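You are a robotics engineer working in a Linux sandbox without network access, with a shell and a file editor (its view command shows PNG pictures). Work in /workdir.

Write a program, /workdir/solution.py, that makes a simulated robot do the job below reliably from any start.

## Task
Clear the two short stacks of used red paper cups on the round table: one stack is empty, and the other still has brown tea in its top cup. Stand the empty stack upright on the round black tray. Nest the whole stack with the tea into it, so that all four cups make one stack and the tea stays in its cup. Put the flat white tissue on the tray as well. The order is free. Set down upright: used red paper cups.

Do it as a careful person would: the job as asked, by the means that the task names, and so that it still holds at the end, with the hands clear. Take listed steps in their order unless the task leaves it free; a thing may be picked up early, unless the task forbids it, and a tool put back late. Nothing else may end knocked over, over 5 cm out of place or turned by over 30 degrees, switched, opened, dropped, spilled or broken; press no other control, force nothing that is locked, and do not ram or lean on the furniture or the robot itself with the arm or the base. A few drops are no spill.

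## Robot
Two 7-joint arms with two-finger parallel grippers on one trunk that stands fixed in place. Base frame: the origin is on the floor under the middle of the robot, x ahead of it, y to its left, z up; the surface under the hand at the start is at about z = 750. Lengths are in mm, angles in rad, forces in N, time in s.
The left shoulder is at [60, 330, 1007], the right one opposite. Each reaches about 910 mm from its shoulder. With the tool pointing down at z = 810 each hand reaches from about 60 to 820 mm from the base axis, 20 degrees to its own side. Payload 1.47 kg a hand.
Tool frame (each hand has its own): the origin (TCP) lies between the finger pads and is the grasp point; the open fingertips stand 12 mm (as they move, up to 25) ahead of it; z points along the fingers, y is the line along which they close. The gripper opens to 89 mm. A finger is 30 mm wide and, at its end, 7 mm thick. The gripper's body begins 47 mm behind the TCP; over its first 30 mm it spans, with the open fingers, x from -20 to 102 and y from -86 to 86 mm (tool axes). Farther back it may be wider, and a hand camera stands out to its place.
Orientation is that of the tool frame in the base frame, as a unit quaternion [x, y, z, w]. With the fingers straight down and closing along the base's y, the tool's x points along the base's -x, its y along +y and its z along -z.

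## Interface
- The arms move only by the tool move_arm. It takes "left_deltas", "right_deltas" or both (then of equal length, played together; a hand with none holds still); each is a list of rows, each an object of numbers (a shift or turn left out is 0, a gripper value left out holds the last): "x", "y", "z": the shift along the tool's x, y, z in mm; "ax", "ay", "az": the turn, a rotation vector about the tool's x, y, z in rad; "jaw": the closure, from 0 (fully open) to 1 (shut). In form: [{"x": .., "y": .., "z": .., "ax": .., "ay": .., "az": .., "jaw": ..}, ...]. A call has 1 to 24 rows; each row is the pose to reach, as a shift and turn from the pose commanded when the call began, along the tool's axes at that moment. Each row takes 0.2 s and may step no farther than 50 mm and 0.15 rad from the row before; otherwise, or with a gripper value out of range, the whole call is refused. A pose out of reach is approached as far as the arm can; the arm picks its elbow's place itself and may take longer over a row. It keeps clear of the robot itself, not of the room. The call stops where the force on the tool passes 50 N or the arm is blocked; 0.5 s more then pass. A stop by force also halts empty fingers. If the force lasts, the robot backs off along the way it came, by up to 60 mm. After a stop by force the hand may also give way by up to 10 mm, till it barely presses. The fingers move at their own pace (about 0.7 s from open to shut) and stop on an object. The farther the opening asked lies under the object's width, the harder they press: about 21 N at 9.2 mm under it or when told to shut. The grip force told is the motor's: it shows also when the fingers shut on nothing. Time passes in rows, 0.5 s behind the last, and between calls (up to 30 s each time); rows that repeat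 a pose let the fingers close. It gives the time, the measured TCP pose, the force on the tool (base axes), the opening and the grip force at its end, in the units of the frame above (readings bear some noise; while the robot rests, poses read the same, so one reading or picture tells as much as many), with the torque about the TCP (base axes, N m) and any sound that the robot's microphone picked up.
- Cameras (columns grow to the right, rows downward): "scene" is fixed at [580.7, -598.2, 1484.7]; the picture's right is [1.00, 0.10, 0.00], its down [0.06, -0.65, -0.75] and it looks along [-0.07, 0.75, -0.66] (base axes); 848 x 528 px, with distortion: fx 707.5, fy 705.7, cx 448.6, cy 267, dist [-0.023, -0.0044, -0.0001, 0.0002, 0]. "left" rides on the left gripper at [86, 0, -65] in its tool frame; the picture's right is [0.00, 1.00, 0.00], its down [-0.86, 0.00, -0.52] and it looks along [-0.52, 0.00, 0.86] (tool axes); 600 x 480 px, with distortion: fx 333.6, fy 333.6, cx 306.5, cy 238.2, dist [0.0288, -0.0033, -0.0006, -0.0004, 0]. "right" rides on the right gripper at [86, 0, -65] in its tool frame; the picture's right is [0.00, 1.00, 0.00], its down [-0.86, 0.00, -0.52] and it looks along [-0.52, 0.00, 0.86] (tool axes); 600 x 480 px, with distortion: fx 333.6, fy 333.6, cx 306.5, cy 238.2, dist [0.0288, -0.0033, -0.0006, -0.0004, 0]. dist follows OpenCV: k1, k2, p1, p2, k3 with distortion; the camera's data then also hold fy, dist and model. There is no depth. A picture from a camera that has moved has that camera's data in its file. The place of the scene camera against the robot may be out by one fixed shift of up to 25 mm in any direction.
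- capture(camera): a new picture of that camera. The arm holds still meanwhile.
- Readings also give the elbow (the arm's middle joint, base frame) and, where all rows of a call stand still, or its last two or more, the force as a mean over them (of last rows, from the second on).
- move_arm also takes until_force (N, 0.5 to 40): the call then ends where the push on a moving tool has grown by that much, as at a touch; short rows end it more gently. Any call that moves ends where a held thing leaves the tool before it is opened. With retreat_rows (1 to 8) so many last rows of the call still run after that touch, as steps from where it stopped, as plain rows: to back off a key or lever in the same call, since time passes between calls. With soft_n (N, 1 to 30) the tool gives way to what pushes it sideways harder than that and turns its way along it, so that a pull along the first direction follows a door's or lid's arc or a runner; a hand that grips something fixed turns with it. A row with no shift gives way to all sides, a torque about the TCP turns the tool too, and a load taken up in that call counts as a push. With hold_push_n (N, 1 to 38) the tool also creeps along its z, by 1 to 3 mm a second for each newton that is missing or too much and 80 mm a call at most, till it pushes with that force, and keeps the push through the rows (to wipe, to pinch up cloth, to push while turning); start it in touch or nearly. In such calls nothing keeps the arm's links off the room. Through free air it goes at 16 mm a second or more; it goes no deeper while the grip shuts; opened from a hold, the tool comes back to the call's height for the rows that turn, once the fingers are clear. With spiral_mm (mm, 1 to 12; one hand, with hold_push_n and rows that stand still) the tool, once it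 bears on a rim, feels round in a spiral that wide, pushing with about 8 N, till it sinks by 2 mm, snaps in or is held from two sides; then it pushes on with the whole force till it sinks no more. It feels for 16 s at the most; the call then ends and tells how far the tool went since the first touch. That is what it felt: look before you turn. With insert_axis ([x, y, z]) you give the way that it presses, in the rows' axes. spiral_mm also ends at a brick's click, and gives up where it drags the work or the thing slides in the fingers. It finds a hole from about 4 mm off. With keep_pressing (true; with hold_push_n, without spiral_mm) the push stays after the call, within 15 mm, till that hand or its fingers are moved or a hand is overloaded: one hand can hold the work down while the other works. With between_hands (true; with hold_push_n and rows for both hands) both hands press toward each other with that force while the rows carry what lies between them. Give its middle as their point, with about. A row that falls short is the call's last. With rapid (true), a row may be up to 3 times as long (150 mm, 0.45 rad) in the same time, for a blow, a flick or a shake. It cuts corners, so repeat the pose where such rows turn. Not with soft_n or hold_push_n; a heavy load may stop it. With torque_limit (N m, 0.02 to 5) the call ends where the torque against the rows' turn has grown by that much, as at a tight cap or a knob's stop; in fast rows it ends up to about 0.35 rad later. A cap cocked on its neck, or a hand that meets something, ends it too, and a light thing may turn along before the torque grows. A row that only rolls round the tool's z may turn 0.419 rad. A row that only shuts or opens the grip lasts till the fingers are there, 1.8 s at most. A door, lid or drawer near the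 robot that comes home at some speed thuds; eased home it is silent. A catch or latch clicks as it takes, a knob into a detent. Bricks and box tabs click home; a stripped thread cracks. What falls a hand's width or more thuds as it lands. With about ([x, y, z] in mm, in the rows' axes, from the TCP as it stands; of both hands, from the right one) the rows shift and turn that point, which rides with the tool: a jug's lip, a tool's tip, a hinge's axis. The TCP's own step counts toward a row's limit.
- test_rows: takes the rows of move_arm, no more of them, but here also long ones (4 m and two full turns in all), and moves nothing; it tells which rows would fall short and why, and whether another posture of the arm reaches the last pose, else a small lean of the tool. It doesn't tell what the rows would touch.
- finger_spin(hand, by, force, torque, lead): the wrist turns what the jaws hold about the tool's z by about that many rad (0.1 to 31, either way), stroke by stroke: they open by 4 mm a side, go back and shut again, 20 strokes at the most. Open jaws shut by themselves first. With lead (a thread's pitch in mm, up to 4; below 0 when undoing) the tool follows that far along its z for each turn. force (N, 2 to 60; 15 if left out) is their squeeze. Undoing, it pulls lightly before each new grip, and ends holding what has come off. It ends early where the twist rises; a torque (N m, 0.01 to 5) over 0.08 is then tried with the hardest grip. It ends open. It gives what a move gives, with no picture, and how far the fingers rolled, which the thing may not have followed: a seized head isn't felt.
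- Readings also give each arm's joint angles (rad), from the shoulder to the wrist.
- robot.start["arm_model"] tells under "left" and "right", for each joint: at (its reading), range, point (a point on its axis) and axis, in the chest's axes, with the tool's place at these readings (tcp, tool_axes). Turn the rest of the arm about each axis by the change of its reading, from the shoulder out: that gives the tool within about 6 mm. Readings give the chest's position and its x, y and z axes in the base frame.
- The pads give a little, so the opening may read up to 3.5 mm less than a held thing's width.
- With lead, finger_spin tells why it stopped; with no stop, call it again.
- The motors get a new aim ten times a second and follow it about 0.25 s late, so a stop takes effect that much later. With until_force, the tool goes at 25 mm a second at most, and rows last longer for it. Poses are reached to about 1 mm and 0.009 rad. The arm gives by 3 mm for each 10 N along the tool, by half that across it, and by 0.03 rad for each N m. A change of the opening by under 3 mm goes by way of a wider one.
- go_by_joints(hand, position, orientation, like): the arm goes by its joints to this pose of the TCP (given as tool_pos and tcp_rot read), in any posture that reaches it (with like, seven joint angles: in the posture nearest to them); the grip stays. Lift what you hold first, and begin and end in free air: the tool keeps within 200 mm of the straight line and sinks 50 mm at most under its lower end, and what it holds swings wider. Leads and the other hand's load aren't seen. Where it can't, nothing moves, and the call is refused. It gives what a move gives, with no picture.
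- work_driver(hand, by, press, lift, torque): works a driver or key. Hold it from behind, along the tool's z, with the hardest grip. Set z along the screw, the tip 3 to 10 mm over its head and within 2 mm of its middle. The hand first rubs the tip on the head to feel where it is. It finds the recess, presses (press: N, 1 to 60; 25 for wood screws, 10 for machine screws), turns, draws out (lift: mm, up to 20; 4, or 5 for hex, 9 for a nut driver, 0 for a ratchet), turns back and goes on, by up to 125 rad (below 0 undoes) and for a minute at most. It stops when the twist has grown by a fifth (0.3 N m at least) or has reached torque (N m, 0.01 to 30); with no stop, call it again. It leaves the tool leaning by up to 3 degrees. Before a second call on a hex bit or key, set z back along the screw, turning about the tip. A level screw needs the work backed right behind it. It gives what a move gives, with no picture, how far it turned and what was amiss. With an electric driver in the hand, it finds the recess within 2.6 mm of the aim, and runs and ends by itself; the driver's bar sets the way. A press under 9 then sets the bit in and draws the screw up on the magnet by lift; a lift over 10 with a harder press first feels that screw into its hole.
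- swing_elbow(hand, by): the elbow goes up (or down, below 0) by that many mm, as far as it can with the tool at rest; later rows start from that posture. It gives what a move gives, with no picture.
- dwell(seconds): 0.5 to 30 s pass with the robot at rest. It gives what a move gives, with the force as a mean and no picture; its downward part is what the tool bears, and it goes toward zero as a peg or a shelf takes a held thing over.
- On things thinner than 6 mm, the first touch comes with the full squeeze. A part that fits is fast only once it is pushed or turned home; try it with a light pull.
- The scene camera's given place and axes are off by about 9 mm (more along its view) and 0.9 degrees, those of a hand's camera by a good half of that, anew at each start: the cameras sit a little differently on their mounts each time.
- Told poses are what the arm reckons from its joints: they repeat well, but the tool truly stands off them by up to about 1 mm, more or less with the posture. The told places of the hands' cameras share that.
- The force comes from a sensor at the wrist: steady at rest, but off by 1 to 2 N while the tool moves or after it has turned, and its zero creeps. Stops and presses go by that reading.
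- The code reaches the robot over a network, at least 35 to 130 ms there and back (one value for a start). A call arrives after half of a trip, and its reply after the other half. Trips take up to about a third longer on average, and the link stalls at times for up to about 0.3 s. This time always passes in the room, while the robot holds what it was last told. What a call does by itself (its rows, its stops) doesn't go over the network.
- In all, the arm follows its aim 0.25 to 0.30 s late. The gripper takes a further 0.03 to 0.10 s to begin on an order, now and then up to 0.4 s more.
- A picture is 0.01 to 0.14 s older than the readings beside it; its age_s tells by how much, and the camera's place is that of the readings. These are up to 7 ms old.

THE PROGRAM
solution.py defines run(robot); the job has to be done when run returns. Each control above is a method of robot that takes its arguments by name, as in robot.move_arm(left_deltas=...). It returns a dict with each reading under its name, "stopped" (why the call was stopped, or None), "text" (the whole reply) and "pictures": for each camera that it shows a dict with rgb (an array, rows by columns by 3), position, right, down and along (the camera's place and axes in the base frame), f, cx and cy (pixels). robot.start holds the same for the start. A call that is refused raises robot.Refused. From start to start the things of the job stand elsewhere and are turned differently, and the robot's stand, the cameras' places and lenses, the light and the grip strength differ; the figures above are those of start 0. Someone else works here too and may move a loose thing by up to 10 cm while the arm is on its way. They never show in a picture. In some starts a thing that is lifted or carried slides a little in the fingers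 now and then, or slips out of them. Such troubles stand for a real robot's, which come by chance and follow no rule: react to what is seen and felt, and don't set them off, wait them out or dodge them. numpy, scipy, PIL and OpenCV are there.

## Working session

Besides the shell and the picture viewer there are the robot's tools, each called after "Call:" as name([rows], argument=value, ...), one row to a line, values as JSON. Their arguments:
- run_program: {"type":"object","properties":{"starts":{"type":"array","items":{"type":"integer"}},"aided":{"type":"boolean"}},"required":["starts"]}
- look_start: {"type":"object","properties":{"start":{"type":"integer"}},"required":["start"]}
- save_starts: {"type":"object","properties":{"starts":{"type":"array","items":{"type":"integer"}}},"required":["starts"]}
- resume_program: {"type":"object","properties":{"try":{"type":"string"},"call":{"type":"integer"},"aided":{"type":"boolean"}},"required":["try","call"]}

Start 0 reads:
time: 0.0
left_tool_pos: [416.6, 201.7, 1058.6]
left_tcp_rot: [0.0, 1.0, 0.0, 0.0]
left_ft_force: [0.0, 0.0, 0.0]
left_torque: [0.0, 0.0, 0.0]
left_grip_width: 88.9
left_gripper_force: 0.1
left_joint angles: [1.634, -0.712, -0.927, 2.084, -0.55, 1.541, -2.279]
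left_elbow: [112.1, 495.0, 1249.2]
right_tool_pos: [382.8, -79.7, 1081.0]
right_tcp_rot: [-0.001, 1.0, 0.0, 0.0]
right_ft_force: [0.0, 0.0, 0.0]
right_torque: [0.0, 0.0, 0.0]
right_grip_width: 88.9
right_gripper_force: 0.1
right_joint angles: [0.775, -0.237, -0.099, 1.962, -0.024, 1.417, -2.463]
right_elbow: [50.9, -346.0, 1303.9]
chest position: [0.1, 0.1, 1007.0]
chest axes: [[1.0, -0.0002, 0.0], [0.0002, 1.0, 0.0], [0.0, 0.0, 1.0]]
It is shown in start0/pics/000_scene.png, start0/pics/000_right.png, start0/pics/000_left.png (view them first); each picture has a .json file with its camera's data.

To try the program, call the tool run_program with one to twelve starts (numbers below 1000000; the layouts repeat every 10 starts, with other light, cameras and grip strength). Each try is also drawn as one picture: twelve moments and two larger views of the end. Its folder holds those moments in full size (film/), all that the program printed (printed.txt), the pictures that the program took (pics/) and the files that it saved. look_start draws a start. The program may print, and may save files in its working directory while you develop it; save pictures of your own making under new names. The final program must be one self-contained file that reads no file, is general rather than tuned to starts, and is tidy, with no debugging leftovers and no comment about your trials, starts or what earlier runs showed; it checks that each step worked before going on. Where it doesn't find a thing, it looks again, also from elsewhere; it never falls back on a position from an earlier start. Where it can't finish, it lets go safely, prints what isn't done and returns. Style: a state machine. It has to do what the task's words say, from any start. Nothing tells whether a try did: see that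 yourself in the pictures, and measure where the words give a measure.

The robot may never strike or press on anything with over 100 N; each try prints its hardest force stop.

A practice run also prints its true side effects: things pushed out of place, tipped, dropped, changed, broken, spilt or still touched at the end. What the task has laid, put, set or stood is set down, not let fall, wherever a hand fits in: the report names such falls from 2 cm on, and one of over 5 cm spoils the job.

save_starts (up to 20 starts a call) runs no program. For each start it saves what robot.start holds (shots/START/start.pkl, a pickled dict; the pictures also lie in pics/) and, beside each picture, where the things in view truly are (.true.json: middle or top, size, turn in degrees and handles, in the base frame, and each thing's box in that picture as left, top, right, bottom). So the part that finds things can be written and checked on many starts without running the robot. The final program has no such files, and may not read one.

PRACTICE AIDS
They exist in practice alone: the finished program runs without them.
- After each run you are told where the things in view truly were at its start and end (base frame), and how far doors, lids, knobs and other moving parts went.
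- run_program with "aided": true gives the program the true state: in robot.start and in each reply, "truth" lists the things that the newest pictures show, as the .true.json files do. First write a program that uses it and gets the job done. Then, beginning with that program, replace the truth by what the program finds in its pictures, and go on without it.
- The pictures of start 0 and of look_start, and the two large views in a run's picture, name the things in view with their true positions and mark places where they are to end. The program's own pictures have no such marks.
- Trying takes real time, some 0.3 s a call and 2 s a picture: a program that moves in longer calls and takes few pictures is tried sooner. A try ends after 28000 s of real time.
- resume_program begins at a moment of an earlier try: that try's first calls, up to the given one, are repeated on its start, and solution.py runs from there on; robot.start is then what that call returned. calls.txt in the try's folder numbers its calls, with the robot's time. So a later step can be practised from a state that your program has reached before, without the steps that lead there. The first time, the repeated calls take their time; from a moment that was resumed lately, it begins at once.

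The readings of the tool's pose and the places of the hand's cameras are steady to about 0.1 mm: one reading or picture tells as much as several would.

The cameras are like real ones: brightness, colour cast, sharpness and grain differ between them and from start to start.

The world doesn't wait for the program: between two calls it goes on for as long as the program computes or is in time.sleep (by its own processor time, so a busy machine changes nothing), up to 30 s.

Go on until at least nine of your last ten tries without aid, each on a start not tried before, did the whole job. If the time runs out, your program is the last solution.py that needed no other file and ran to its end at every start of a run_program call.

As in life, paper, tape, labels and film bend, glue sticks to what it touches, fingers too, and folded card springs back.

```bash
cd /workdir; ls -laR . | head -50; cat start0/pics/*.json; nproc; free -g; python3 -c "import cv2, scipy, numpy; print(cv2.__version__, scipy.__version__, numpy.__version__)"; python3 --version
```

```text
.:
total 16
drwxr-xr-x  4 agent agent 4096 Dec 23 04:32 .
drwxr-xr-x 22 root  root  4096 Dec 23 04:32 ..
drwxr-xr-x  2 agent agent 4096 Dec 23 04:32 pics
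drwxr-xr-x  3 agent agent 4096 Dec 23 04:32 start0

./pics:
total 8
drwxr-xr-x 2 agent agent 4096 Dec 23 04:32 .
drwxr-xr-x 4 agent agent 4096 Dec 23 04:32 ..

./start0:
total 12
drwxr-xr-x 3 agent agent 4096 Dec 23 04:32 .
drwxr-xr-x 4 agent agent 4096 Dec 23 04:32 ..
drwxr-xr-x 2 agent agent 4096 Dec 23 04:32 pics

./start0/pics:
total 1404
drwxr-xr-x 2 agent agent   4096 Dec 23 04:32 .
drwxr-xr-x 3 agent agent   4096 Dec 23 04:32 ..
-rw-r--r-- 1 agent agent    274 Jan  1  1970 000_left.json
-rw-r--r-- 1 agent agent 390053 Jan  1  1970 000_left.png
-rw-r--r-- 1 agent agent    274 Jan  1  1970 000_right.json
-rw-r--r-- 1 agent agent 380773 Jan  1  1970 000_right.png
-rw-r--r-- 1 agent agent    275 Jan  1  1970 000_scene.json
-rw-r--r-- 1 agent agent 640221 Jan  1  1970 000_scene.png
{"position": [330.2, 201.1, 1124.3], "right": [0.0005, 1.0, -0.0012], "down": [0.8554, 0.0003, 0.5179], "along": [0.5179, -0.0012, -0.8554], "f": 333.6, "cx": 306.5, "cy": 238.2, "fy": 333.6, "dist": [0.0288, -0.0033, -0.0006, -0.0004, 0], "model": "radial", "age_s": 0.031}{"position": [297.2, -80.0, 1145.9], "right": [-0.0023, 1.0, -0.0013], "down": [0.8557, 0.0027, 0.5175], "along": [0.5175, 0.0001, -0.8557], "f": 333.6, "cx": 306.5, "cy": 238.2, "fy": 333.6, "dist": [0.0288, -0.0033, -0.0006, -0.0004, 0], "model": "radial", "age_s": 0.019}{"position": [580.7, -598.2, 1484.7], "right": [0.9951, 0.0987, 0.0], "down": [0.0647, -0.6527, -0.7549], "along": [-0.0745, 0.7512, -0.6559], "f": 707.5, "cx": 448.6, "cy": 267.0, "fy": 705.7, "dist": [-0.023, -0.0044, -0.0001, 0.0002, 0], "model": "radial", "age_s": 0.087}2
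               total        used        free      shared  buff/cache   available
Mem:               3           0           3           0           0           3
Swap:              0           0           0
4.12.0 1.16.1 2.3.5
Python 3.13.15
```

View /workdir/start0/pics/000_scene.png

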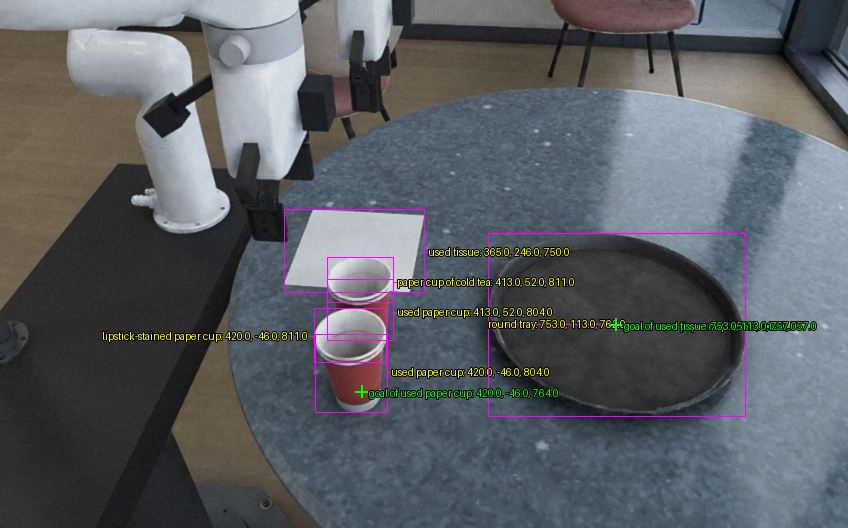

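View /workdir/start0/pics/000_right.png

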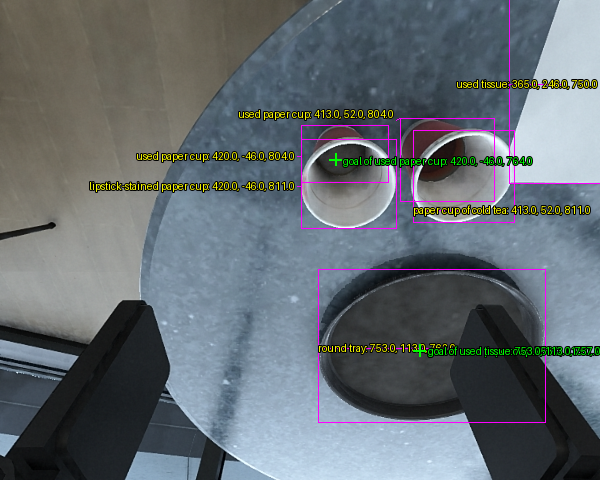

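View /workdir/start0/pics/000_left.png

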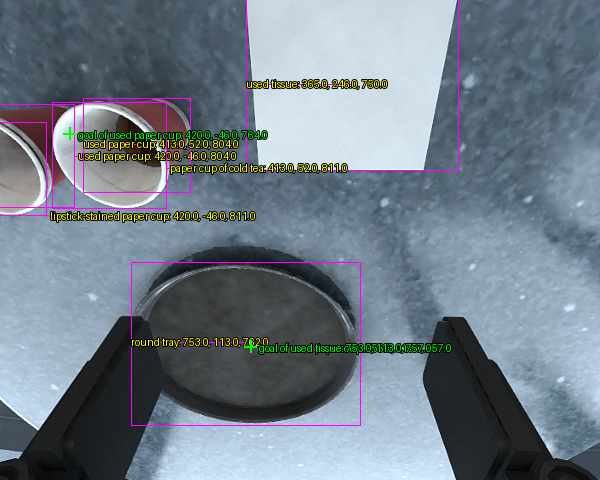

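Call:
save_starts(starts=[0,1,2,3,4,5,6,7,8,9,10,11,12,13,14,15,16,17,18,19])

```text
shots/0: start.pkl, pics/000_scene.true.json, pics/000_right.true.json, pics/000_left.true.json
shots/1: start.pkl, pics/000_scene.true.json, pics/000_right.true.json, pics/000_left.true.json
shots/2: start.pkl, pics/000_scene.true.json, pics/000_right.true.json, pics/000_left.true.json
shots/3: start.pkl, pics/000_scene.true.json, pics/000_right.true.json, pics/000_left.true.json
shots/4: start.pkl, pics/000_scene.true.json, pics/000_right.true.json, pics/000_left.true.json
shots/5: start.pkl, pics/000_scene.true.json, pics/000_right.true.json, pics/000_left.true.json
shots/6: start.pkl, pics/000_scene.true.json, pics/000_right.true.json, pics/000_left.true.json
shots/7: start.pkl, pics/000_scene.true.json, pics/000_right.true.json, pics/000_left.true.json
shots/8: start.pkl, pics/000_scene.true.json, pics/000_right.true.json, pics/000_left.true.json
shots/9: start.pkl, pics/000_scene.true.json, pics/000_right.true.json, pics/000_left.true.json
shots/10: start.pkl, pics/000_scene.true.json, pics/000_right.true.json, pics/000_left.true.json
shots/11: start.pkl, pics/000_scene.true.json, pics/000_right.true.json, pics/000_left.true.json
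shots/12: start.pkl, pics/000_scene.true.json, pics/000_right.true.json, pics/000_left.true.json
shots/13: start.pkl, pics/000_scene.true.json, pics/000_right.true.json, pics/000_left.true.json
shots/14: start.pkl, pics/000_scene.true.json, pics/000_right.true.json, pics/000_left.true.json
shots/15: start.pkl, pics/000_scene.true.json, pics/000_right.true.json, pics/000_left.true.json
shots/16: start.pkl, pics/000_scene.true.json, pics/000_right.true.json, pics/000_left.true.json
shots/17: start.pkl, pics/000_scene.true.json, pics/000_right.true.json, pics/000_left.true.json
shots/18: start.pkl, pics/000_scene.true.json, pics/000_right.true.json, pics/000_left.true.json
shots/19: start.pkl, pics/000_scene.true.json, pics/000_right.true.json, pics/000_left.true.json
```

```bash
cd /workdir; ls shots/0 shots/0/pics; cat shots/0/pics/000_scene.true.json; echo; python3 -c "
import pickle
d=pickle.load(open('shots/0/start.pkl','rb'))
for k,v in d.items():
    if k=='pictures':
        for c,p in v.items():
            print(c,{kk:(vv if kk!='rgb' else vv.shape) for kk,vv in p.items()})
    else: print(k,repr(v))
"
```

```text
shots/0:
pics
start.pkl

shots/0/pics:
000_left.json
000_left.png
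000_left.true.json
000_right.json
000_right.png
000_right.true.json
000_scene.json
000_scene.png
000_scene.true.json
{"time_s": 0.0, "things": [{"name": "used paper cup", "centre": [420.0, -46.0, 804.0], "size": [83.0, 83.0, 108.0], "yaw": 15.0, "tilt": 0, "foot_top_z": [750.0, 858.0], "box": [315, 334, 387, 412]}, {"name": "round tray", "centre": [753.0, 113.0, 762.0], "size": [350.0, 350.0, 24.0], "yaw": -6.0, "tilt": 0, "foot_top_z": [750.0, 774.0], "box": [488, 233, 745, 416]}, {"name": "used paper cup", "centre": [413.0, 52.0, 804.0], "size": [83.0, 83.0, 108.0], "yaw": 120.0, "tilt": 0, "foot_top_z": [750.0, 858.0], "box": [327, 279, 393, 340]}, {"name": "cup a", "top": [420.0, -46.0, 764.0], "size": [38.0, 38.0], "yaw": -90.0}, {"name": "used tissue", "centre": [365.0, 246.0, 750.0], "corners": [[460.0, 151.0, 750.0], [460.0, 341.0, 750.0], [270.0, 341.0, 750.0], [270.0, 151.0, 750.0]], "top_z": 750.0, "own_corners": [[270.0, 341.0, 750.0], [270.0, 151.0, 750.0], [460.0, 151.0, 750.0], [460.0, 341.0, 750.0]], "lies_open": 1.0, "box": [284, 209, 424, 292]}, {"name": "lipstick-stained paper cup", "centre": [420.0, -46.0, 811.0], "size": [83.0, 83.0, 108.0], "yaw": -90.0, "tilt": 0, "foot_top_z": [757.0, 865.0], "box": [314, 308, 386, 362]}, {"name": "paper cup of cold tea", "centre": [413.0, 52.0, 811.0], "size": [83.0, 83.0, 108.0], "yaw": -90.0, "tilt": 0, "foot_top_z": [757.0, 865.0], "box": [327, 257, 393, 302]}]}
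stopped None
text 'time: 0.0\nleft_tool_pos: [416.6, 201.7, 1058.6]\nleft_tcp_rot: [0.0, 1.0, 0.0, 0.0]\nleft_ft_force: [0.0, 0.0, 0.0]\nleft_torque: [0.0, 0.0, 0.0]\nleft_grip_width: 88.9\nleft_gripper_force: 0.1\nleft_joint angles: [1.634, -0.712, -0.927, 2.084, -0.55, 1.541, -2.279]\nleft_elbow: [112.1, 495.0, 1249.2]\nright_tool_pos: [382.8, -79.7, 1081.0]\nright_tcp_rot: [-0.001, 1.0, 0.0, 0.0]\nright_ft_force: [0.0, 0.0, 0.0]\nright_torque: [0.0, 0.0, 0.0]\nright_grip_width: 88.9\nright_gripper_force: 0.1\nright_joint angles: [0.775, -0.237, -0.099, 1.962, -0.024, 1.417, -2.463]\nright_elbow: [50.9, -346.0, 1303.9]\nchest position: [0.1, 0.1, 1007.0]\nchest axes: [[1.0, -0.0002, 0.0], [0.0002, 1.0, 0.0], [0.0, 0.0, 1.0]]'
time 0.0
left_tool_pos [416.6, 201.7, 1058.6]
left_tcp_rot [0.0, 1.0, 0.0, 0.0]
left_ft_force [0.0, 0.0, 0.0]
left_torque [0.0, 0.0, 0.0]
left_grip_width 88.9
left_gripper_force 0.1
left_joint angles [1.634, -0.712, -0.927, 2.084, -0.55, 1.541, -2.279]
left_elbow [112.1, 495.0, 1249.2]
right_tool_pos [382.8, -79.7, 1081.0]
right_tcp_rot [-0.001, 1.0, 0.0, 0.0]
right_ft_force [0.0, 0.0, 0.0]
right_torque [0.0, 0.0, 0.0]
right_grip_width 88.9
right_gripper_force 0.1
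right_joint angles [0.775, -0.237, -0.099, 1.962, -0.024, 1.417, -2.463]
right_elbow [50.9, -346.0, 1303.9]
chest position [0.1, 0.1, 1007.0]
chest axes [[1.0, -0.0002, 0.0], [0.0002, 1.0, 0.0], [0.0, 0.0, 1.0]]
scene {'position': array([ 580.7, -598.2, 1484.7]), 'right': array([0.9951, 0.0987, 0.    ]), 'down': array([ 0.0647, -0.6527, -0.7549]), 'along': array([-0.0745,  0.7512, -0.6559]), 'f': 707.5, 'cx': 448.6, 'cy': 267.0, 'fy': 705.7, 'dist': array([-0.023 , -0.0044, -0.0001,  0.0002,  0.    ]), 'model': 'radial', 'age_s': 0.087, 'rgb': (528, 848, 3)}
right {'position': array([ 297.2,  -80. , 1145.9]), 'right': array([-0.0023,  1.    , -0.0013]), 'down': array([0.8557, 0.0027, 0.5175]), 'along': array([ 5.175e-01,  1.000e-04, -8.557e-01]), 'f': 333.6, 'cx': 306.5, 'cy': 238.2, 'fy': 333.6, 'dist': array([ 0.0288, -0.0033, -0.0006, -0.0004,  0.    ]), 'model': 'radial', 'age_s': 0.019, 'rgb': (480, 600, 3)}
left {'position': array([ 330.2,  201.1, 1124.3]), 'right': array([ 5.0e-04,  1.0e+00, -1.2e-03]), 'down': array([8.554e-01, 3.000e-04, 5.179e-01]), 'along': array([ 0.5179, -0.0012, -0.8554]), 'f': 333.6, 'cx': 306.5, 'cy': 238.2, 'fy': 333.6, 'dist': array([ 0.0288, -0.0033, -0.0006, -0.0004,  0.    ]), 'model': 'radial', 'age_s': 0.031, 'rgb': (480, 600, 3)}
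arm_model {'left': {'at': [1.6331, -0.71175, -0.92625, 2.08357, -0.54891, 1.54113, -2.27957], 'range': [[-3.05433, 3.05433], [-2.02458, 2.05949], [-3.05433, 3.05433], [-0.05236, 3.15905], [-3.05433, 3.05433], [-1.65806, 3.10669], [-3.05433, 3.05433]], 'point': [[60.0, 330.0, 0.0], [60.0, 330.0, 0.0], [71.9, 521.0, 221.9], [112.3, 494.5, 242.5], [367.1, 259.5, 298.4], [367.1, 259.5, 298.4], [416.5, 201.7, 201.4]], 'axis': [[0.0, 0.0, -1.0], [0.9981, -0.0623, 0.0], [-0.0407, -0.6519, -0.7572], [0.6374, 0.5667, -0.5221], [-0.6505, 0.7589, 0.0295], [0.7592, 0.6508, -0.0006], [0.0003, 0.0006, 1.0]], 'slides': [False, False, False, False, False, False, False], 'tcp': [416.5, 201.6, 51.6], 'tool_axes': [[-1.0, 0.0001, 0.0003], [0.0001, 1.0, -0.0006], [-0.0003, -0.0006, -1.0]]}, 'right': {'at': [0.77475, -0.23702, -0.09983, 1.96158, -0.02356, 1.41686, -2.46266], 'range': [[-3.05433, 3.05433], [-2.02458, 2.05949], [-3.05433, 3.05433], [-0.05236, 3.15905], [-3.05433, 3.05433], [-1.65806, 3.10669], [-3.05433, 3.05433]], 'point': [[60.0, -330.0, 0.0], [60.0, -330.0, 0.0], [10.8, -378.1, 284.8], [50.8, -346.4, 297.1], [324.1, -127.1, 320.8], [324.1, -127.1, 320.8], [383.0, -79.3, 223.8]], 'axis': [[0.0, 0.0, 1.0], [-0.6995, 0.7146, 0.0], [-0.1678, -0.1643, 0.972], [-0.6268, 0.7789, 0.0234], [0.7675, 0.6223, -0.1541], [-0.6298, 0.7768, 0.0001], [-0.0007, -0.0004, -1.0]], 'slides': [False, False, False, False, False, False, False], 'tcp': [382.9, -79.4, 74.0], 'tool_axes': [[-1.0, -0.0024, 0.0007], [-0.0024, 1.0, -0.0004], [-0.0007, -0.0004, -1.0]]}}
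```

```bash
cd /workdir; python3 -c "
import json,pickle
for s in range(20):
    d=pickle.load(open(f'shots/{s}/start.pkl','rb'))
    t=json.load(open(f'shots/{s}/pics/000_scene.true.json'))
    print('---',s,d['left_tool_pos'],d['right_tool_pos'],d['chest position'],d['pictures']['scene']['position'])
    for o in (t if isinstance(t,list) else t.get('things',t)):
        print('   ',o)
" | cut -c1-260 | head -100
```

```text
--- 0 [416.6, 201.7, 1058.6] [382.8, -79.7, 1081.0] [0.1, 0.1, 1007.0] [ 580.7 -598.2 1484.7]
    {'name': 'used paper cup', 'centre': [420.0, -46.0, 804.0], 'size': [83.0, 83.0, 108.0], 'yaw': 15.0, 'tilt': 0, 'foot_top_z': [750.0, 858.0], 'box': [315, 334, 387, 412]}
    {'name': 'round tray', 'centre': [753.0, 113.0, 762.0], 'size': [350.0, 350.0, 24.0], 'yaw': -6.0, 'tilt': 0, 'foot_top_z': [750.0, 774.0], 'box': [488, 233, 745, 416]}
    {'name': 'used paper cup', 'centre': [413.0, 52.0, 804.0], 'size': [83.0, 83.0, 108.0], 'yaw': 120.0, 'tilt': 0, 'foot_top_z': [750.0, 858.0], 'box': [327, 279, 393, 340]}
    {'name': 'cup a', 'top': [420.0, -46.0, 764.0], 'size': [38.0, 38.0], 'yaw': -90.0}
    {'name': 'used tissue', 'centre': [365.0, 246.0, 750.0], 'corners': [[460.0, 151.0, 750.0], [460.0, 341.0, 750.0], [270.0, 341.0, 750.0], [270.0, 151.0, 750.0]], 'top_z': 750.0, 'own_corners': [[270.0, 341.0, 750.0], [270.0, 151.0, 750.0], [460.0, 151.0, 7
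    {'name': 'lipstick-stained paper cup', 'centre': [420.0, -46.0, 811.0], 'size': [83.0, 83.0, 108.0], 'yaw': -90.0, 'tilt': 0, 'foot_top_z': [757.0, 865.0], 'box': [314, 308, 386, 362]}
    {'name': 'paper cup of cold tea', 'centre': [413.0, 52.0, 811.0], 'size': [83.0, 83.0, 108.0], 'yaw': -90.0, 'tilt': 0, 'foot_top_z': [757.0, 865.0], 'box': [327, 257, 393, 302]}
--- 1 [399.1, 234.7, 1085.2] [378.9, -99.3, 1142.2] [-0.1, -0.0, 1007.1] [ 753.1 -697.5 1485.7]
    {'name': 'used paper cup', 'centre': [470.0, -46.0, 804.0], 'size': [83.0, 83.0, 108.0], 'yaw': 15.0, 'tilt': 0, 'foot_top_z': [750.0, 858.0], 'box': [335, 267, 392, 333]}
    {'name': 'round tray', 'centre': [776.0, -9.0, 762.0], 'size': [350.0, 350.0, 24.0], 'yaw': 14.0, 'tilt': 0, 'foot_top_z': [750.0, 774.0], 'box': [454, 250, 693, 427]}
    {'name': 'used paper cup', 'centre': [463.0, 52.0, 804.0], 'size': [83.0, 83.0, 108.0], 'yaw': 120.0, 'tilt': 0, 'foot_top_z': [750.0, 858.0], 'box': [353, 225, 407, 288]}
    {'name': 'cup a', 'top': [470.0, -46.0, 764.0], 'size': [38.0, 38.0], 'yaw': -90.0}
    {'name': 'used tissue', 'centre': [415.0, 246.0, 750.0], 'corners': [[510.0, 151.0, 750.0], [510.0, 341.0, 750.0], [320.0, 341.0, 750.0], [320.0, 151.0, 750.0]], 'top_z': 750.0, 'own_corners': [[320.0, 341.0, 750.0], [320.0, 151.0, 750.0], [510.0, 151.0, 7
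    {'name': 'paper cup of cold tea', 'centre': [463.0, 52.0, 811.0], 'size': [83.0, 83.0, 108.0], 'yaw': -90.0, 'tilt': 0, 'foot_top_z': [757.0, 865.0], 'box': [353, 208, 407, 243]}
    {'name': 'lipstick-stained paper cup', 'centre': [470.0, -46.0, 811.0], 'size': [83.0, 83.0, 108.0], 'yaw': -90.0, 'tilt': 0, 'foot_top_z': [757.0, 865.0], 'box': [334, 246, 392, 287]}
--- 2 [417.5, 198.2, 1058.9] [498.4, -83.0, 1102.5] [0.1, -0.0, 1007.0] [ 755.3 -624.7 1416.8]
    {'name': 'used paper cup', 'centre': [420.0, -46.0, 804.0], 'size': [83.0, 83.0, 108.0], 'yaw': 15.0, 'tilt': 0, 'foot_top_z': [750.0, 858.0], 'box': [323, 282, 389, 360]}
    {'name': 'round tray', 'centre': [735.0, 112.0, 762.0], 'size': [350.0, 350.0, 24.0], 'yaw': -167.0, 'tilt': 0, 'foot_top_z': [750.0, 774.0], 'box': [492, 236, 753, 414]}
    {'name': 'used paper cup', 'centre': [413.0, 52.0, 804.0], 'size': [83.0, 83.0, 108.0], 'yaw': 120.0, 'tilt': 0, 'foot_top_z': [750.0, 858.0], 'box': [352, 238, 413, 312]}
    {'name': 'cup a', 'top': [420.0, -46.0, 764.0], 'size': [38.0, 38.0], 'yaw': -90.0}
    {'name': 'used tissue', 'centre': [365.0, 246.0, 750.0], 'corners': [[460.0, 151.0, 750.0], [460.0, 341.0, 750.0], [270.0, 341.0, 750.0], [270.0, 151.0, 750.0]], 'top_z': 750.0, 'own_corners': [[270.0, 341.0, 750.0], [270.0, 151.0, 750.0], [460.0, 151.0, 7
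    {'name': 'paper cup of cold tea', 'centre': [413.0, 52.0, 811.0], 'size': [83.0, 83.0, 108.0], 'yaw': -90.0, 'tilt': 0, 'foot_top_z': [757.0, 865.0], 'box': [351, 218, 413, 257]}
    {'name': 'lipstick-stained paper cup', 'centre': [420.0, -46.0, 811.0], 'size': [83.0, 83.0, 108.0], 'yaw': -90.0, 'tilt': 0, 'foot_top_z': [757.0, 865.0], 'box': [322, 259, 389, 305]}
--- 3 [347.2, 181.8, 1142.3] [367.4, -136.1, 1123.2] [0.1, 0.0, 1007.0] [ 898.3  437.  1670.5]
    {'name': 'used paper cup', 'centre': [420.0, -46.0, 804.0], 'size': [83.0, 83.0, 108.0], 'yaw': 15.0, 'tilt': 0, 'foot_top_z': [750.0, 858.0], 'box': [499, 268, 557, 328]}
    {'name': 'round tray', 'centre': [712.0, -4.0, 762.0], 'size': [350.0, 350.0, 24.0], 'yaw': -113.0, 'tilt': 0, 'foot_top_z': [750.0, 774.0], 'box': [246, 318, 504, 548]}
    {'name': 'used paper cup', 'centre': [413.0, 52.0, 804.0], 'size': [83.0, 83.0, 108.0], 'yaw': 120.0, 'tilt': 0, 'foot_top_z': [750.0, 858.0], 'box': [547, 311, 606, 370]}
    {'name': 'used tissue', 'centre': [365.0, 246.0, 750.0], 'corners': [[460.0, 151.0, 750.0], [460.0, 341.0, 750.0], [270.0, 341.0, 750.0], [270.0, 151.0, 750.0]], 'top_z': 750.0, 'own_corners': [[270.0, 341.0, 750.0], [270.0, 151.0, 750.0], [460.0, 151.0, 7
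    {'name': 'lipstick-stained paper cup', 'centre': [420.0, -46.0, 811.0], 'size': [83.0, 83.0, 108.0], 'yaw': -90.0, 'tilt': 0, 'foot_top_z': [757.0, 865.0], 'box': [500, 245, 558, 291]}
    {'name': 'paper cup of cold tea', 'centre': [413.0, 52.0, 811.0], 'size': [83.0, 83.0, 108.0], 'yaw': -90.0, 'tilt': 0, 'foot_top_z': [757.0, 865.0], 'box': [547, 286, 607, 335]}
--- 4 [357.9, 158.6, 1119.4] [374.6, -114.2, 1066.6] [-0.1, 0.0, 1007.0] [1067.1  257.4 1579.7]
    {'name': 'used paper cup', 'centre': [420.0, -46.0, 804.0], 'size': [83.0, 83.0, 108.0], 'yaw': 15.0, 'tilt': 0, 'foot_top_z': [750.0, 858.0], 'box': [442, 249, 495, 305]}
    {'name': 'round tray', 'centre': [683.0, 32.0, 762.0], 'size': [350.0, 350.0, 24.0], 'yaw': -175.0, 'tilt': 0, 'foot_top_z': [750.0, 774.0], 'box': [299, 328, 557, 550]}
    {'name': 'used paper cup', 'centre': [413.0, 52.0, 804.0], 'size': [83.0, 83.0, 108.0], 'yaw': 120.0, 'tilt': 0, 'foot_top_z': [750.0, 858.0], 'box': [500, 264, 556, 325]}
    {'name': 'cup a', 'top': [420.0, -46.0, 764.0], 'size': [38.0, 38.0], 'yaw': -90.0}
    {'name': 'used tissue', 'centre': [365.0, 246.0, 750.0], 'corners': [[460.0, 151.0, 750.0], [460.0, 341.0, 750.0], [270.0, 341.0, 750.0], [270.0, 151.0, 750.0]], 'top_z': 750.0, 'own_corners': [[270.0, 341.0, 750.0], [270.0, 151.0, 750.0], [460.0, 151.0, 7
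    {'name': 'lipstick-stained paper cup', 'centre': [420.0, -46.0, 811.0], 'size': [83.0, 83.0, 108.0], 'yaw': -90.0, 'tilt': 0, 'foot_top_z': [757.0, 865.0], 'box': [442, 226, 495, 265]}
    {'name': 'paper cup of cold tea', 'centre': [413.0, 52.0, 811.0], 'size': [83.0, 83.0, 108.0], 'yaw': -90.0, 'tilt': 0, 'foot_top_z': [757.0, 865.0], 'box': [501, 244, 556, 286]}
--- 5 [395.4, 240.5, 1060.0] [373.3, -117.7, 1085.8] [-0.1, -0.1, 1007.0] [1298.3 -266.6 1415.7]
    {'name': 'used paper cup', 'centre': [470.0, -46.0, 804.0], 'size': [83.0, 83.0, 108.0], 'yaw': 15.0, 'tilt': 0, 'foot_top_z': [750.0, 858.0], 'box': [394, 215, 436, 266]}
    {'name': 'round tray', 'centre': [777.0, -38.0, 762.0], 'size': [350.0, 350.0, 24.0], 'yaw': -4.0, 'tilt': 0, 'foot_top_z': [750.0, 774.0], 'box': [365, 285, 579, 449]}
    {'name': 'used paper cup', 'centre': [463.0, 52.0, 804.0], 'size': [83.0, 83.0, 108.0], 'yaw': 120.0, 'tilt': 0, 'foot_top_z': [750.0, 858.0], 'box': [440, 206, 480, 256]}
    {'name': 'cup a', 'top': [470.0, -46.0, 764.0], 'size': [38.0, 38.0], 'yaw': -90.0}
    {'name': 'used tissue', 'centre': [415.0, 246.0, 750.0], 'corners': [[510.0, 151.0, 750.0], [510.0, 341.0, 750.0], [320.0, 341.0, 750.0], [320.0, 151.0, 750.0]], 'top_z': 750.0, 'own_corners': [[320.0, 341.0, 750.0], [320.0, 151.0, 750.0], [510.0, 151.0, 7
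    {'name': 'lipstick-stained paper cup', 'centre': [470.0, -46.0, 811.0], 'size': [83.0, 83.0, 108.0], 'yaw': -90.0, 'tilt': 0, 'foot_top_z': [757.0, 865.0], 'box': [394, 202, 436, 227]}
    {'name': 'paper cup of cold tea', 'centre': [463.0, 52.0, 811.0], 'size': [83.0, 83.0, 108.0], 'yaw': -90.0, 'tilt': 0, 'foot_top_z': [757.0, 865.0], 'box': [440, 193, 480, 217]}
--- 6 [399.8, 233.0, 1053.8] [447.1, -119.5, 1049.2] [0.1, -0.0, 1007.0] [1213.3  907.1 1562.2]
    {'name': 'used paper cup', 'centre': [420.0, -46.0, 804.0], 'size': [83.0, 83.0, 108.0], 'yaw': 15.0, 'tilt': 0, 'foot_top_z': [750.0, 858.0], 'box': [493, 258, 535, 312]}
    {'name': 'round tray', 'centre': [718.0, 67.0, 762.0], 'size': [350.0, 350.0, 24.0], 'yaw': -102.0, 'tilt': 0, 'foot_top_z': [750.0, 774.0], 'box': [311, 319, 519, 455]}
    {'name': 'used paper cup', 'centre': [413.0, 52.0, 804.0], 'size': [83.0, 83.0, 108.0], 'yaw': 120.0, 'tilt': 0, 'foot_top_z': [750.0, 858.0], 'box': [527, 276, 572, 334]}
    {'name': 'cup a', 'top': [420.0, -46.0, 764.0], 'size': [38.0, 38.0], 'yaw': -90.0}
    {'name': 'used tissue', 'centre': [365.0, 246.0, 750.0], 'corners': [[460.0, 151.0, 750.0], [460.0, 341.0, 750.0], [270.0, 341.0, 750.0], [270.0, 151.0, 750.0]], 'top_z': 750.0, 'own_corners': [[270.0, 341.0, 750.0], [270.0, 151.0, 750.0], [460.0, 151.0, 7
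    {'name': 'lipstick-stained paper cup', 'centre': [420.0, -46.0, 811.0], 'size': [83.0, 83.0, 108.0], 'yaw': -90.0, 'tilt': 0, 'foot_top_z': [757.0, 865.0], 'box': [493, 245, 536, 268]}
    {'name': 'paper cup of cold tea', 'centre': [413.0, 52.0, 811.0], 'size': [83.0, 83.0, 108.0], 'yaw': -90.0, 'tilt': 0, 'foot_top_z': [757.0, 865.0], 'box': [527, 264, 573, 289]}
--- 7 [315.2, 232.2, 1150.9] [366.8, -137.1, 1140.0] [-0.2, -0.0, 1007.1] [1152.8  124.1 1610.5]
    {'name': 'used paper cup', 'centre': [420.0, -46.0, 804.0], 'size': [83.0, 83.0, 108.0], 'yaw': 15.0, 'tilt': 0, 'foot_top_z': [750.0, 858.0], 'box': [387, 223, 427, 264]}
    {'name': 'round tray', 'centre': [714.0, 111.0, 762.0], 'size': [350.0, 350.0, 24.0], 'yaw': -70.0, 'tilt': 0, 'foot_top_z': [750.0, 774.0], 'box': [373, 298, 565, 472]}
    {'name': 'used paper cup', 'centre': [413.0, 52.0, 804.0], 'size': [83.0, 83.0, 108.0], 'yaw': 120.0, 'tilt': 0, 'foot_top_z': [750.0, 858.0], 'box': [435, 225, 474, 266]}
    {'name': 'cup a', 'top': [420.0, -46.0, 764.0], 'size': [38.0, 38.0], 'yaw': -90.0}
    {'name': 'used tissue', 'centre': [365.0, 246.0, 750.0], 'corners': [[460.0, 151.0, 750.0], [460.0, 341.0, 750.0], [270.0, 341.0, 750.0], [270.0, 151.0, 750.0]], 'top_z': 750.0, 'own_corners': [[270.0, 341.0, 750.0], [270.0, 151.0, 750.0], [460.0, 151.0, 7
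    {'name': 'lipstick-stained paper cup', 'centre': [420.0, -46.0, 811.0], 'size': [83.0, 83.0, 108.0], 'yaw': -90.0, 'tilt': 0, 'foot_top_z': [757.0, 865.0], 'box': [387, 206, 427, 235]}
    {'name': 'paper cup of cold tea', 'centre': [413.0, 52.0, 811.0], 'size': [83.0, 83.0, 108.0], 'yaw': -90.0, 'tilt': 0, 'foot_top_z': [757.0, 865.0], 'box': [434, 207, 474, 236]}
--- 8 [409.6, 216.0, 1083.6] [380.4, -95.4, 1129.0] [0.1, 0.1, 1007.1] [1136.8  325.7 1638. ]
    {'name': 'used paper cup', 'centre': [470.0, 4.0, 804.0], 'size': [83.0, 83.0, 108.0], 'yaw': 15.0, 'tilt': 0, 'foot_top_z': [750.0, 858.0], 'box': [526, 294, 584, 358]}
    {'name': 'round tray', 'centre': [762.0, -100.0, 762.0], 'size': [350.0, 350.0, 24.0], 'yaw': -165.0, 'tilt': 0, 'foot_top_z': [750.0, 774.0], 'box': [238, 330, 498, 548]}
    {'name': 'used paper cup', 'centre': [463.0, 102.0, 804.0], 'size': [83.0, 83.0, 108.0], 'yaw': 120.0, 'tilt': 0, 'foot_top_z': [750.0, 858.0], 'box': [587, 322, 647, 388]}
    {'name': 'cup a', 'top': [470.0, 4.0, 764.0], 'size': [38.0, 38.0], 'yaw': -90.0}
    {'name': 'used tissue', 'centre': [415.0, 296.0, 750.0], 'corners': [[510.0, 201.0, 750.0], [510.0, 391.0, 750.0], [320.0, 391.0, 750.0], [320.0, 201.0, 750.0]], 'top_z': 750.0, 'own_corners': [[320.0, 391.0, 750.0], [320.0, 201.0, 750.0], [510.0, 201.0, 7
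    {'name': 'paper cup of cold tea', 'centre': [463.0, 102.0, 811.0], 'size': [83.0, 83.0, 108.0], 'yaw': -90.0, 'tilt': 0, 'foot_top_z': [757.0, 865.0], 'box': [588, 300, 649, 348]}
    {'name': 'lipstick-stained paper cup', 'centre': [470.0, 4.0, 811.0], 'size': [83.0, 83.0, 108.0], 'yaw': -90.0, 'tilt': 0, 'foot_top_z': [757.0, 865.0], 'box': [527, 274, 585, 317]}
--- 9 [399.8, 233.1, 1048.7] [376.4, -108.8, 1142.7] [0.1, -0.2, 1007.1] [ 367.4 -591.1 1522.6]
    {'name': 'used paper cup', 'centre': [420.0, -46.0, 804.0], 'size': [83.0, 83.0, 108.0], 'yaw': 15.0, 'tilt': 0, 'foot_top_z': [750.0, 858.0], 'box': [363, 370, 437, 445]}
    {'name': 'round tray', 'centre': [742.0, 54.0, 762.0], 'size': [350.0, 350.0, 24.0], 'yaw': 175.0, 'tilt': 0, 'foot_top_z': [750.0, 774.0], 'box': [493, 231, 751, 418]}
    {'name': 'used paper cup', 'centre': [413.0, 52.0, 804.0], 'size': [83.0, 83.0, 108.0], 'yaw': 120.0, 'tilt': 0, 'foot_top_z': [750.0, 858.0], 'box': [347, 308, 414, 362]}
    {'name': 'cup a', 'top': [420.0, -46.0, 764.0], 'size': [38.0, 38.0], 'yaw': -90.0}
    {'name': 'used tissue', 'centre': [365.0, 246.0, 750.0], 'corners': [[460.0, 151.0, 750.0], [460.0, 341.0, 750.0], [270.0, 341.0, 750.0], [270.0, 151.0, 750.0]], 'top_z': 750.0, 'own_corners': [[270.0, 341.0, 750.0], [270.0, 151.0, 750.0], [460.0, 151.0, 7
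    {'name': 'paper cup of cold tea', 'centre': [413.0, 52.0, 811.0], 'size': [83.0, 83.0, 108.0], 'yaw': -90.0, 'tilt': 0, 'foot_top_z': [757.0, 865.0], 'box': [346, 285, 414, 335]}
    {'name': 'lipstick-stained paper cup', 'centre': [420.0, -46.0, 811.0], 'size': [83.0, 83.0, 108.0], 'yaw': -90.0, 'tilt': 0, 'foot_top_z': [757.0, 865.0], 'box': [362, 340, 436, 398]}
--- 10 [344.2, 187.3, 1120.0] [453.1, -92.2, 1046.5] [-0.1, -0.0, 1007.1] [1131.7   80.1 1618.8]
    {'name': 'used paper cup', 'centre': [420.0, -46.0, 804.0], 'size': [83.0, 83.0, 108.0], 'yaw': 15.0, 'tilt': 0, 'foot_top_z': [750.0, 858.0], 'box': [363, 202, 402, 245]}
    {'name': 'round tray', 'centre': [753.0, 113.0, 762.0], 'size': [350.0, 350.0, 24.0], 'yaw': -6.0, 'tilt': 0, 'foot_top_z': [750.0, 774.0], 'box': [367, 286, 559, 463]}
    {'name': 'used paper cup', 'centre': [413.0, 52.0, 804.0], 'size': [83.0, 83.0, 108.0], 'yaw': 120.0, 'tilt': 0, 'foot_top_z': [750.0, 858.0], 'box': [410, 201, 449, 241]}
    {'name': 'cup a', 'top': [420.0, -46.0, 764.0], 'size': [38.0, 38.0], 'yaw': -90.0}
    {'name': 'used tissue', 'centre': [365.0, 246.0, 750.0], 'corners': [[460.0, 151.0, 750.0], [460.0, 341.0, 750.0], [270.0, 341.0, 750.0], [270.0, 151.0, 750.0]], 'top_z': 750.0, 'own_corners': [[270.0, 341.0, 750.0], [270.0, 151.0, 750.0], [460.0, 151.0, 7
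    {'name': 'lipstick-stained paper cup', 'centre': [420.0, -46.0, 811.0], 'size': [83.0, 83.0, 108.0], 'yaw': -90.0, 'tilt': 0, 'foot_top_z': [757.0, 865.0], 'box': [363, 186, 402, 217]}
    {'name': 'paper cup of cold tea', 'centre': [413.0, 52.0, 811.0], 'size': [83.0, 83.0, 108.0], 'yaw': -90.0, 'tilt': 0, 'foot_top_z': [757.0, 865.0], 'box': [410, 184, 449, 213]}
--- 11 [420.0, 194.7, 1070.9] [419.8, -194.5, 1060.2] [0.0, -0.1, 1007.0] [1099.6  513.1 1511.3]
    {'name': 'used paper cup', 'centre': [470.0, -46.0, 804.0], 'size': [83.0, 83.0, 108.0], 'yaw': 15.0, 'tilt': 0, 'foot_top_z': [750.0, 858.0], 'box': [503, 254, 561, 323]}
    {'name': 'round tray', 'centre': [776.0, -9.0, 762.0], 'size': [350.0, 350.0, 24.0], 'yaw': 14.0, 'tilt': 0, 'foot_top_z': [750.0, 774.0], 'box': [239, 322, 515, 541]}
    {'name': 'used paper cup', 'centre': [463.0, 52.0, 804.0], 'size': [83.0, 83.0, 108.0], 'yaw': 120.0, 'tilt': 0, 'foot_top_z': [750.0, 858.0], 'box': [555, 284, 617, 357]}
    {'name': 'cup a', 'top': [470.0, -46.0, 764.0], 'size': [38.0, 38.0], 'yaw': -90.0}
    {'name': 'used tissue', 'centre': [415.0, 246.0, 750.0], 'corners': [[510.0, 151.0, 750.0], [510.0, 341.0, 750.0], [320.0, 341.0, 750.0], [320.0, 151.0, 750.0]], 'top_z': 750.0, 'own_corners': [[320.0, 341.0, 750.0], [320.0, 151.0, 750.0], [510.0, 151.0, 7
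    {'name': 'lipstick-stained paper cup', 'centre': [470.0, -46.0, 811.0], 'size': [83.0, 83.0, 108.0], 'yaw': -90.0, 'tilt': 0, 'foot_top_z': [757.0, 865.0], 'box': [503, 236, 561, 274]}
    {'name': 'paper cup of cold tea', 'centre': [463.0, 52.0, 811.0], 'size': [83.0, 83.0, 108.0], 'yaw': -90.0, 'tilt': 0, 'foot_top_z': [757.0, 865.0], 'box': [555, 266, 617, 307]}
--- 12 [478.9, 352.0, 1117.6] [374.9, -112.4, 1071.4] [0.2, -0.0, 1006.9] [ 516.3 -398.3 1684.8]
    {'name': 'used paper cup', 'centre': [420.0, -46.0, 804.0], 'size': [83.0, 83.0, 108.0], 'yaw': 15.0, 'tilt': 0, 'foot_top_z': [750.0, 858.0], 'box': [267, 372, 332, 433]}
    {'name': 'round tray', 'centre': [735.0, 112.0, 762.0], 'size': [350.0, 350.0, 24.0], 'yaw': -167.0, 'tilt': 0, 'foot_top_z': [750.0, 774.0], 'box': [385, 164, 622, 366]}
    {'name': 'used paper cup', 'centre': [413.0, 52.0, 804.0], 'size': [83.0, 83.0, 108.0], 'yaw': 120.0, 'tilt': 0, 'foot_top_z': [750.0, 858.0], 'box': [254, 304, 315, 357]}
    {'name': 'used tissue', 'centre': [365.0, 246.0, 750.0], 'corners': [[460.0, 151.0, 750.0], [460.0, 341.0, 750.0], [270.0, 341.0, 750.0], [270.0, 151.0, 750.0]], 'top_z': 750.0, 'own_corners': [[270.0, 341.0, 750.0], [270.0, 151.0, 750.0], [460.0, 151.0, 7
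```

```bash
cd /workdir; python3 -c "
import json,pickle,numpy as np,cv2
for s in range(10):
    t=json.load(open(f'shots/{s}/pics/000_scene.true.json'))
    print(s,[(o['name'][:8],o['centre'][:2]) for o in t['things'] if 'centre' in o and not o['name'].startswith('used paper')])
for k in range(2):
  ims=[]
  for s in range(k*9,k*9+9):
    d=pickle.load(open(f'shots/{s}/start.pkl','rb'))
    im=d['pictures']['scene']['rgb'][:,:,::-1]
    im=cv2.resize(im,(636,396),interpolation=cv2.INTER_AREA).copy()
    cv2.putText(im,str(s),(5,25),0,1,(0,255,255),2)
    ims.append(im)
  cv2.imwrite(f'pics/scenes{k}.png',np.vstack([np.hstack(ims[i*3:i*3+3]) for i in range(3)]))
"
```

```text
0 [('round tr', [753.0, 113.0]), ('used tis', [365.0, 246.0]), ('lipstick', [420.0, -46.0]), ('paper cu', [413.0, 52.0])]
1 [('round tr', [776.0, -9.0]), ('used tis', [415.0, 246.0]), ('paper cu', [463.0, 52.0]), ('lipstick', [470.0, -46.0])]
2 [('round tr', [735.0, 112.0]), ('used tis', [365.0, 246.0]), ('paper cu', [413.0, 52.0]), ('lipstick', [420.0, -46.0])]
3 [('round tr', [712.0, -4.0]), ('used tis', [365.0, 246.0]), ('lipstick', [420.0, -46.0]), ('paper cu', [413.0, 52.0])]
4 [('round tr', [683.0, 32.0]), ('used tis', [365.0, 246.0]), ('lipstick', [420.0, -46.0]), ('paper cu', [413.0, 52.0])]
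5 [('round tr', [777.0, -38.0]), ('used tis', [415.0, 246.0]), ('lipstick', [470.0, -46.0]), ('paper cu', [463.0, 52.0])]
6 [('round tr', [718.0, 67.0]), ('used tis', [365.0, 246.0]), ('lipstick', [420.0, -46.0]), ('paper cu', [413.0, 52.0])]
7 [('round tr', [714.0, 111.0]), ('used tis', [365.0, 246.0]), ('lipstick', [420.0, -46.0]), ('paper cu', [413.0, 52.0])]
8 [('round tr', [762.0, -100.0]), ('used tis', [415.0, 296.0]), ('paper cu', [463.0, 102.0]), ('lipstick', [470.0, 4.0])]
9 [('round tr', [742.0, 54.0]), ('used tis', [365.0, 246.0]), ('paper cu', [413.0, 52.0]), ('lipstick', [420.0, -46.0])]
```

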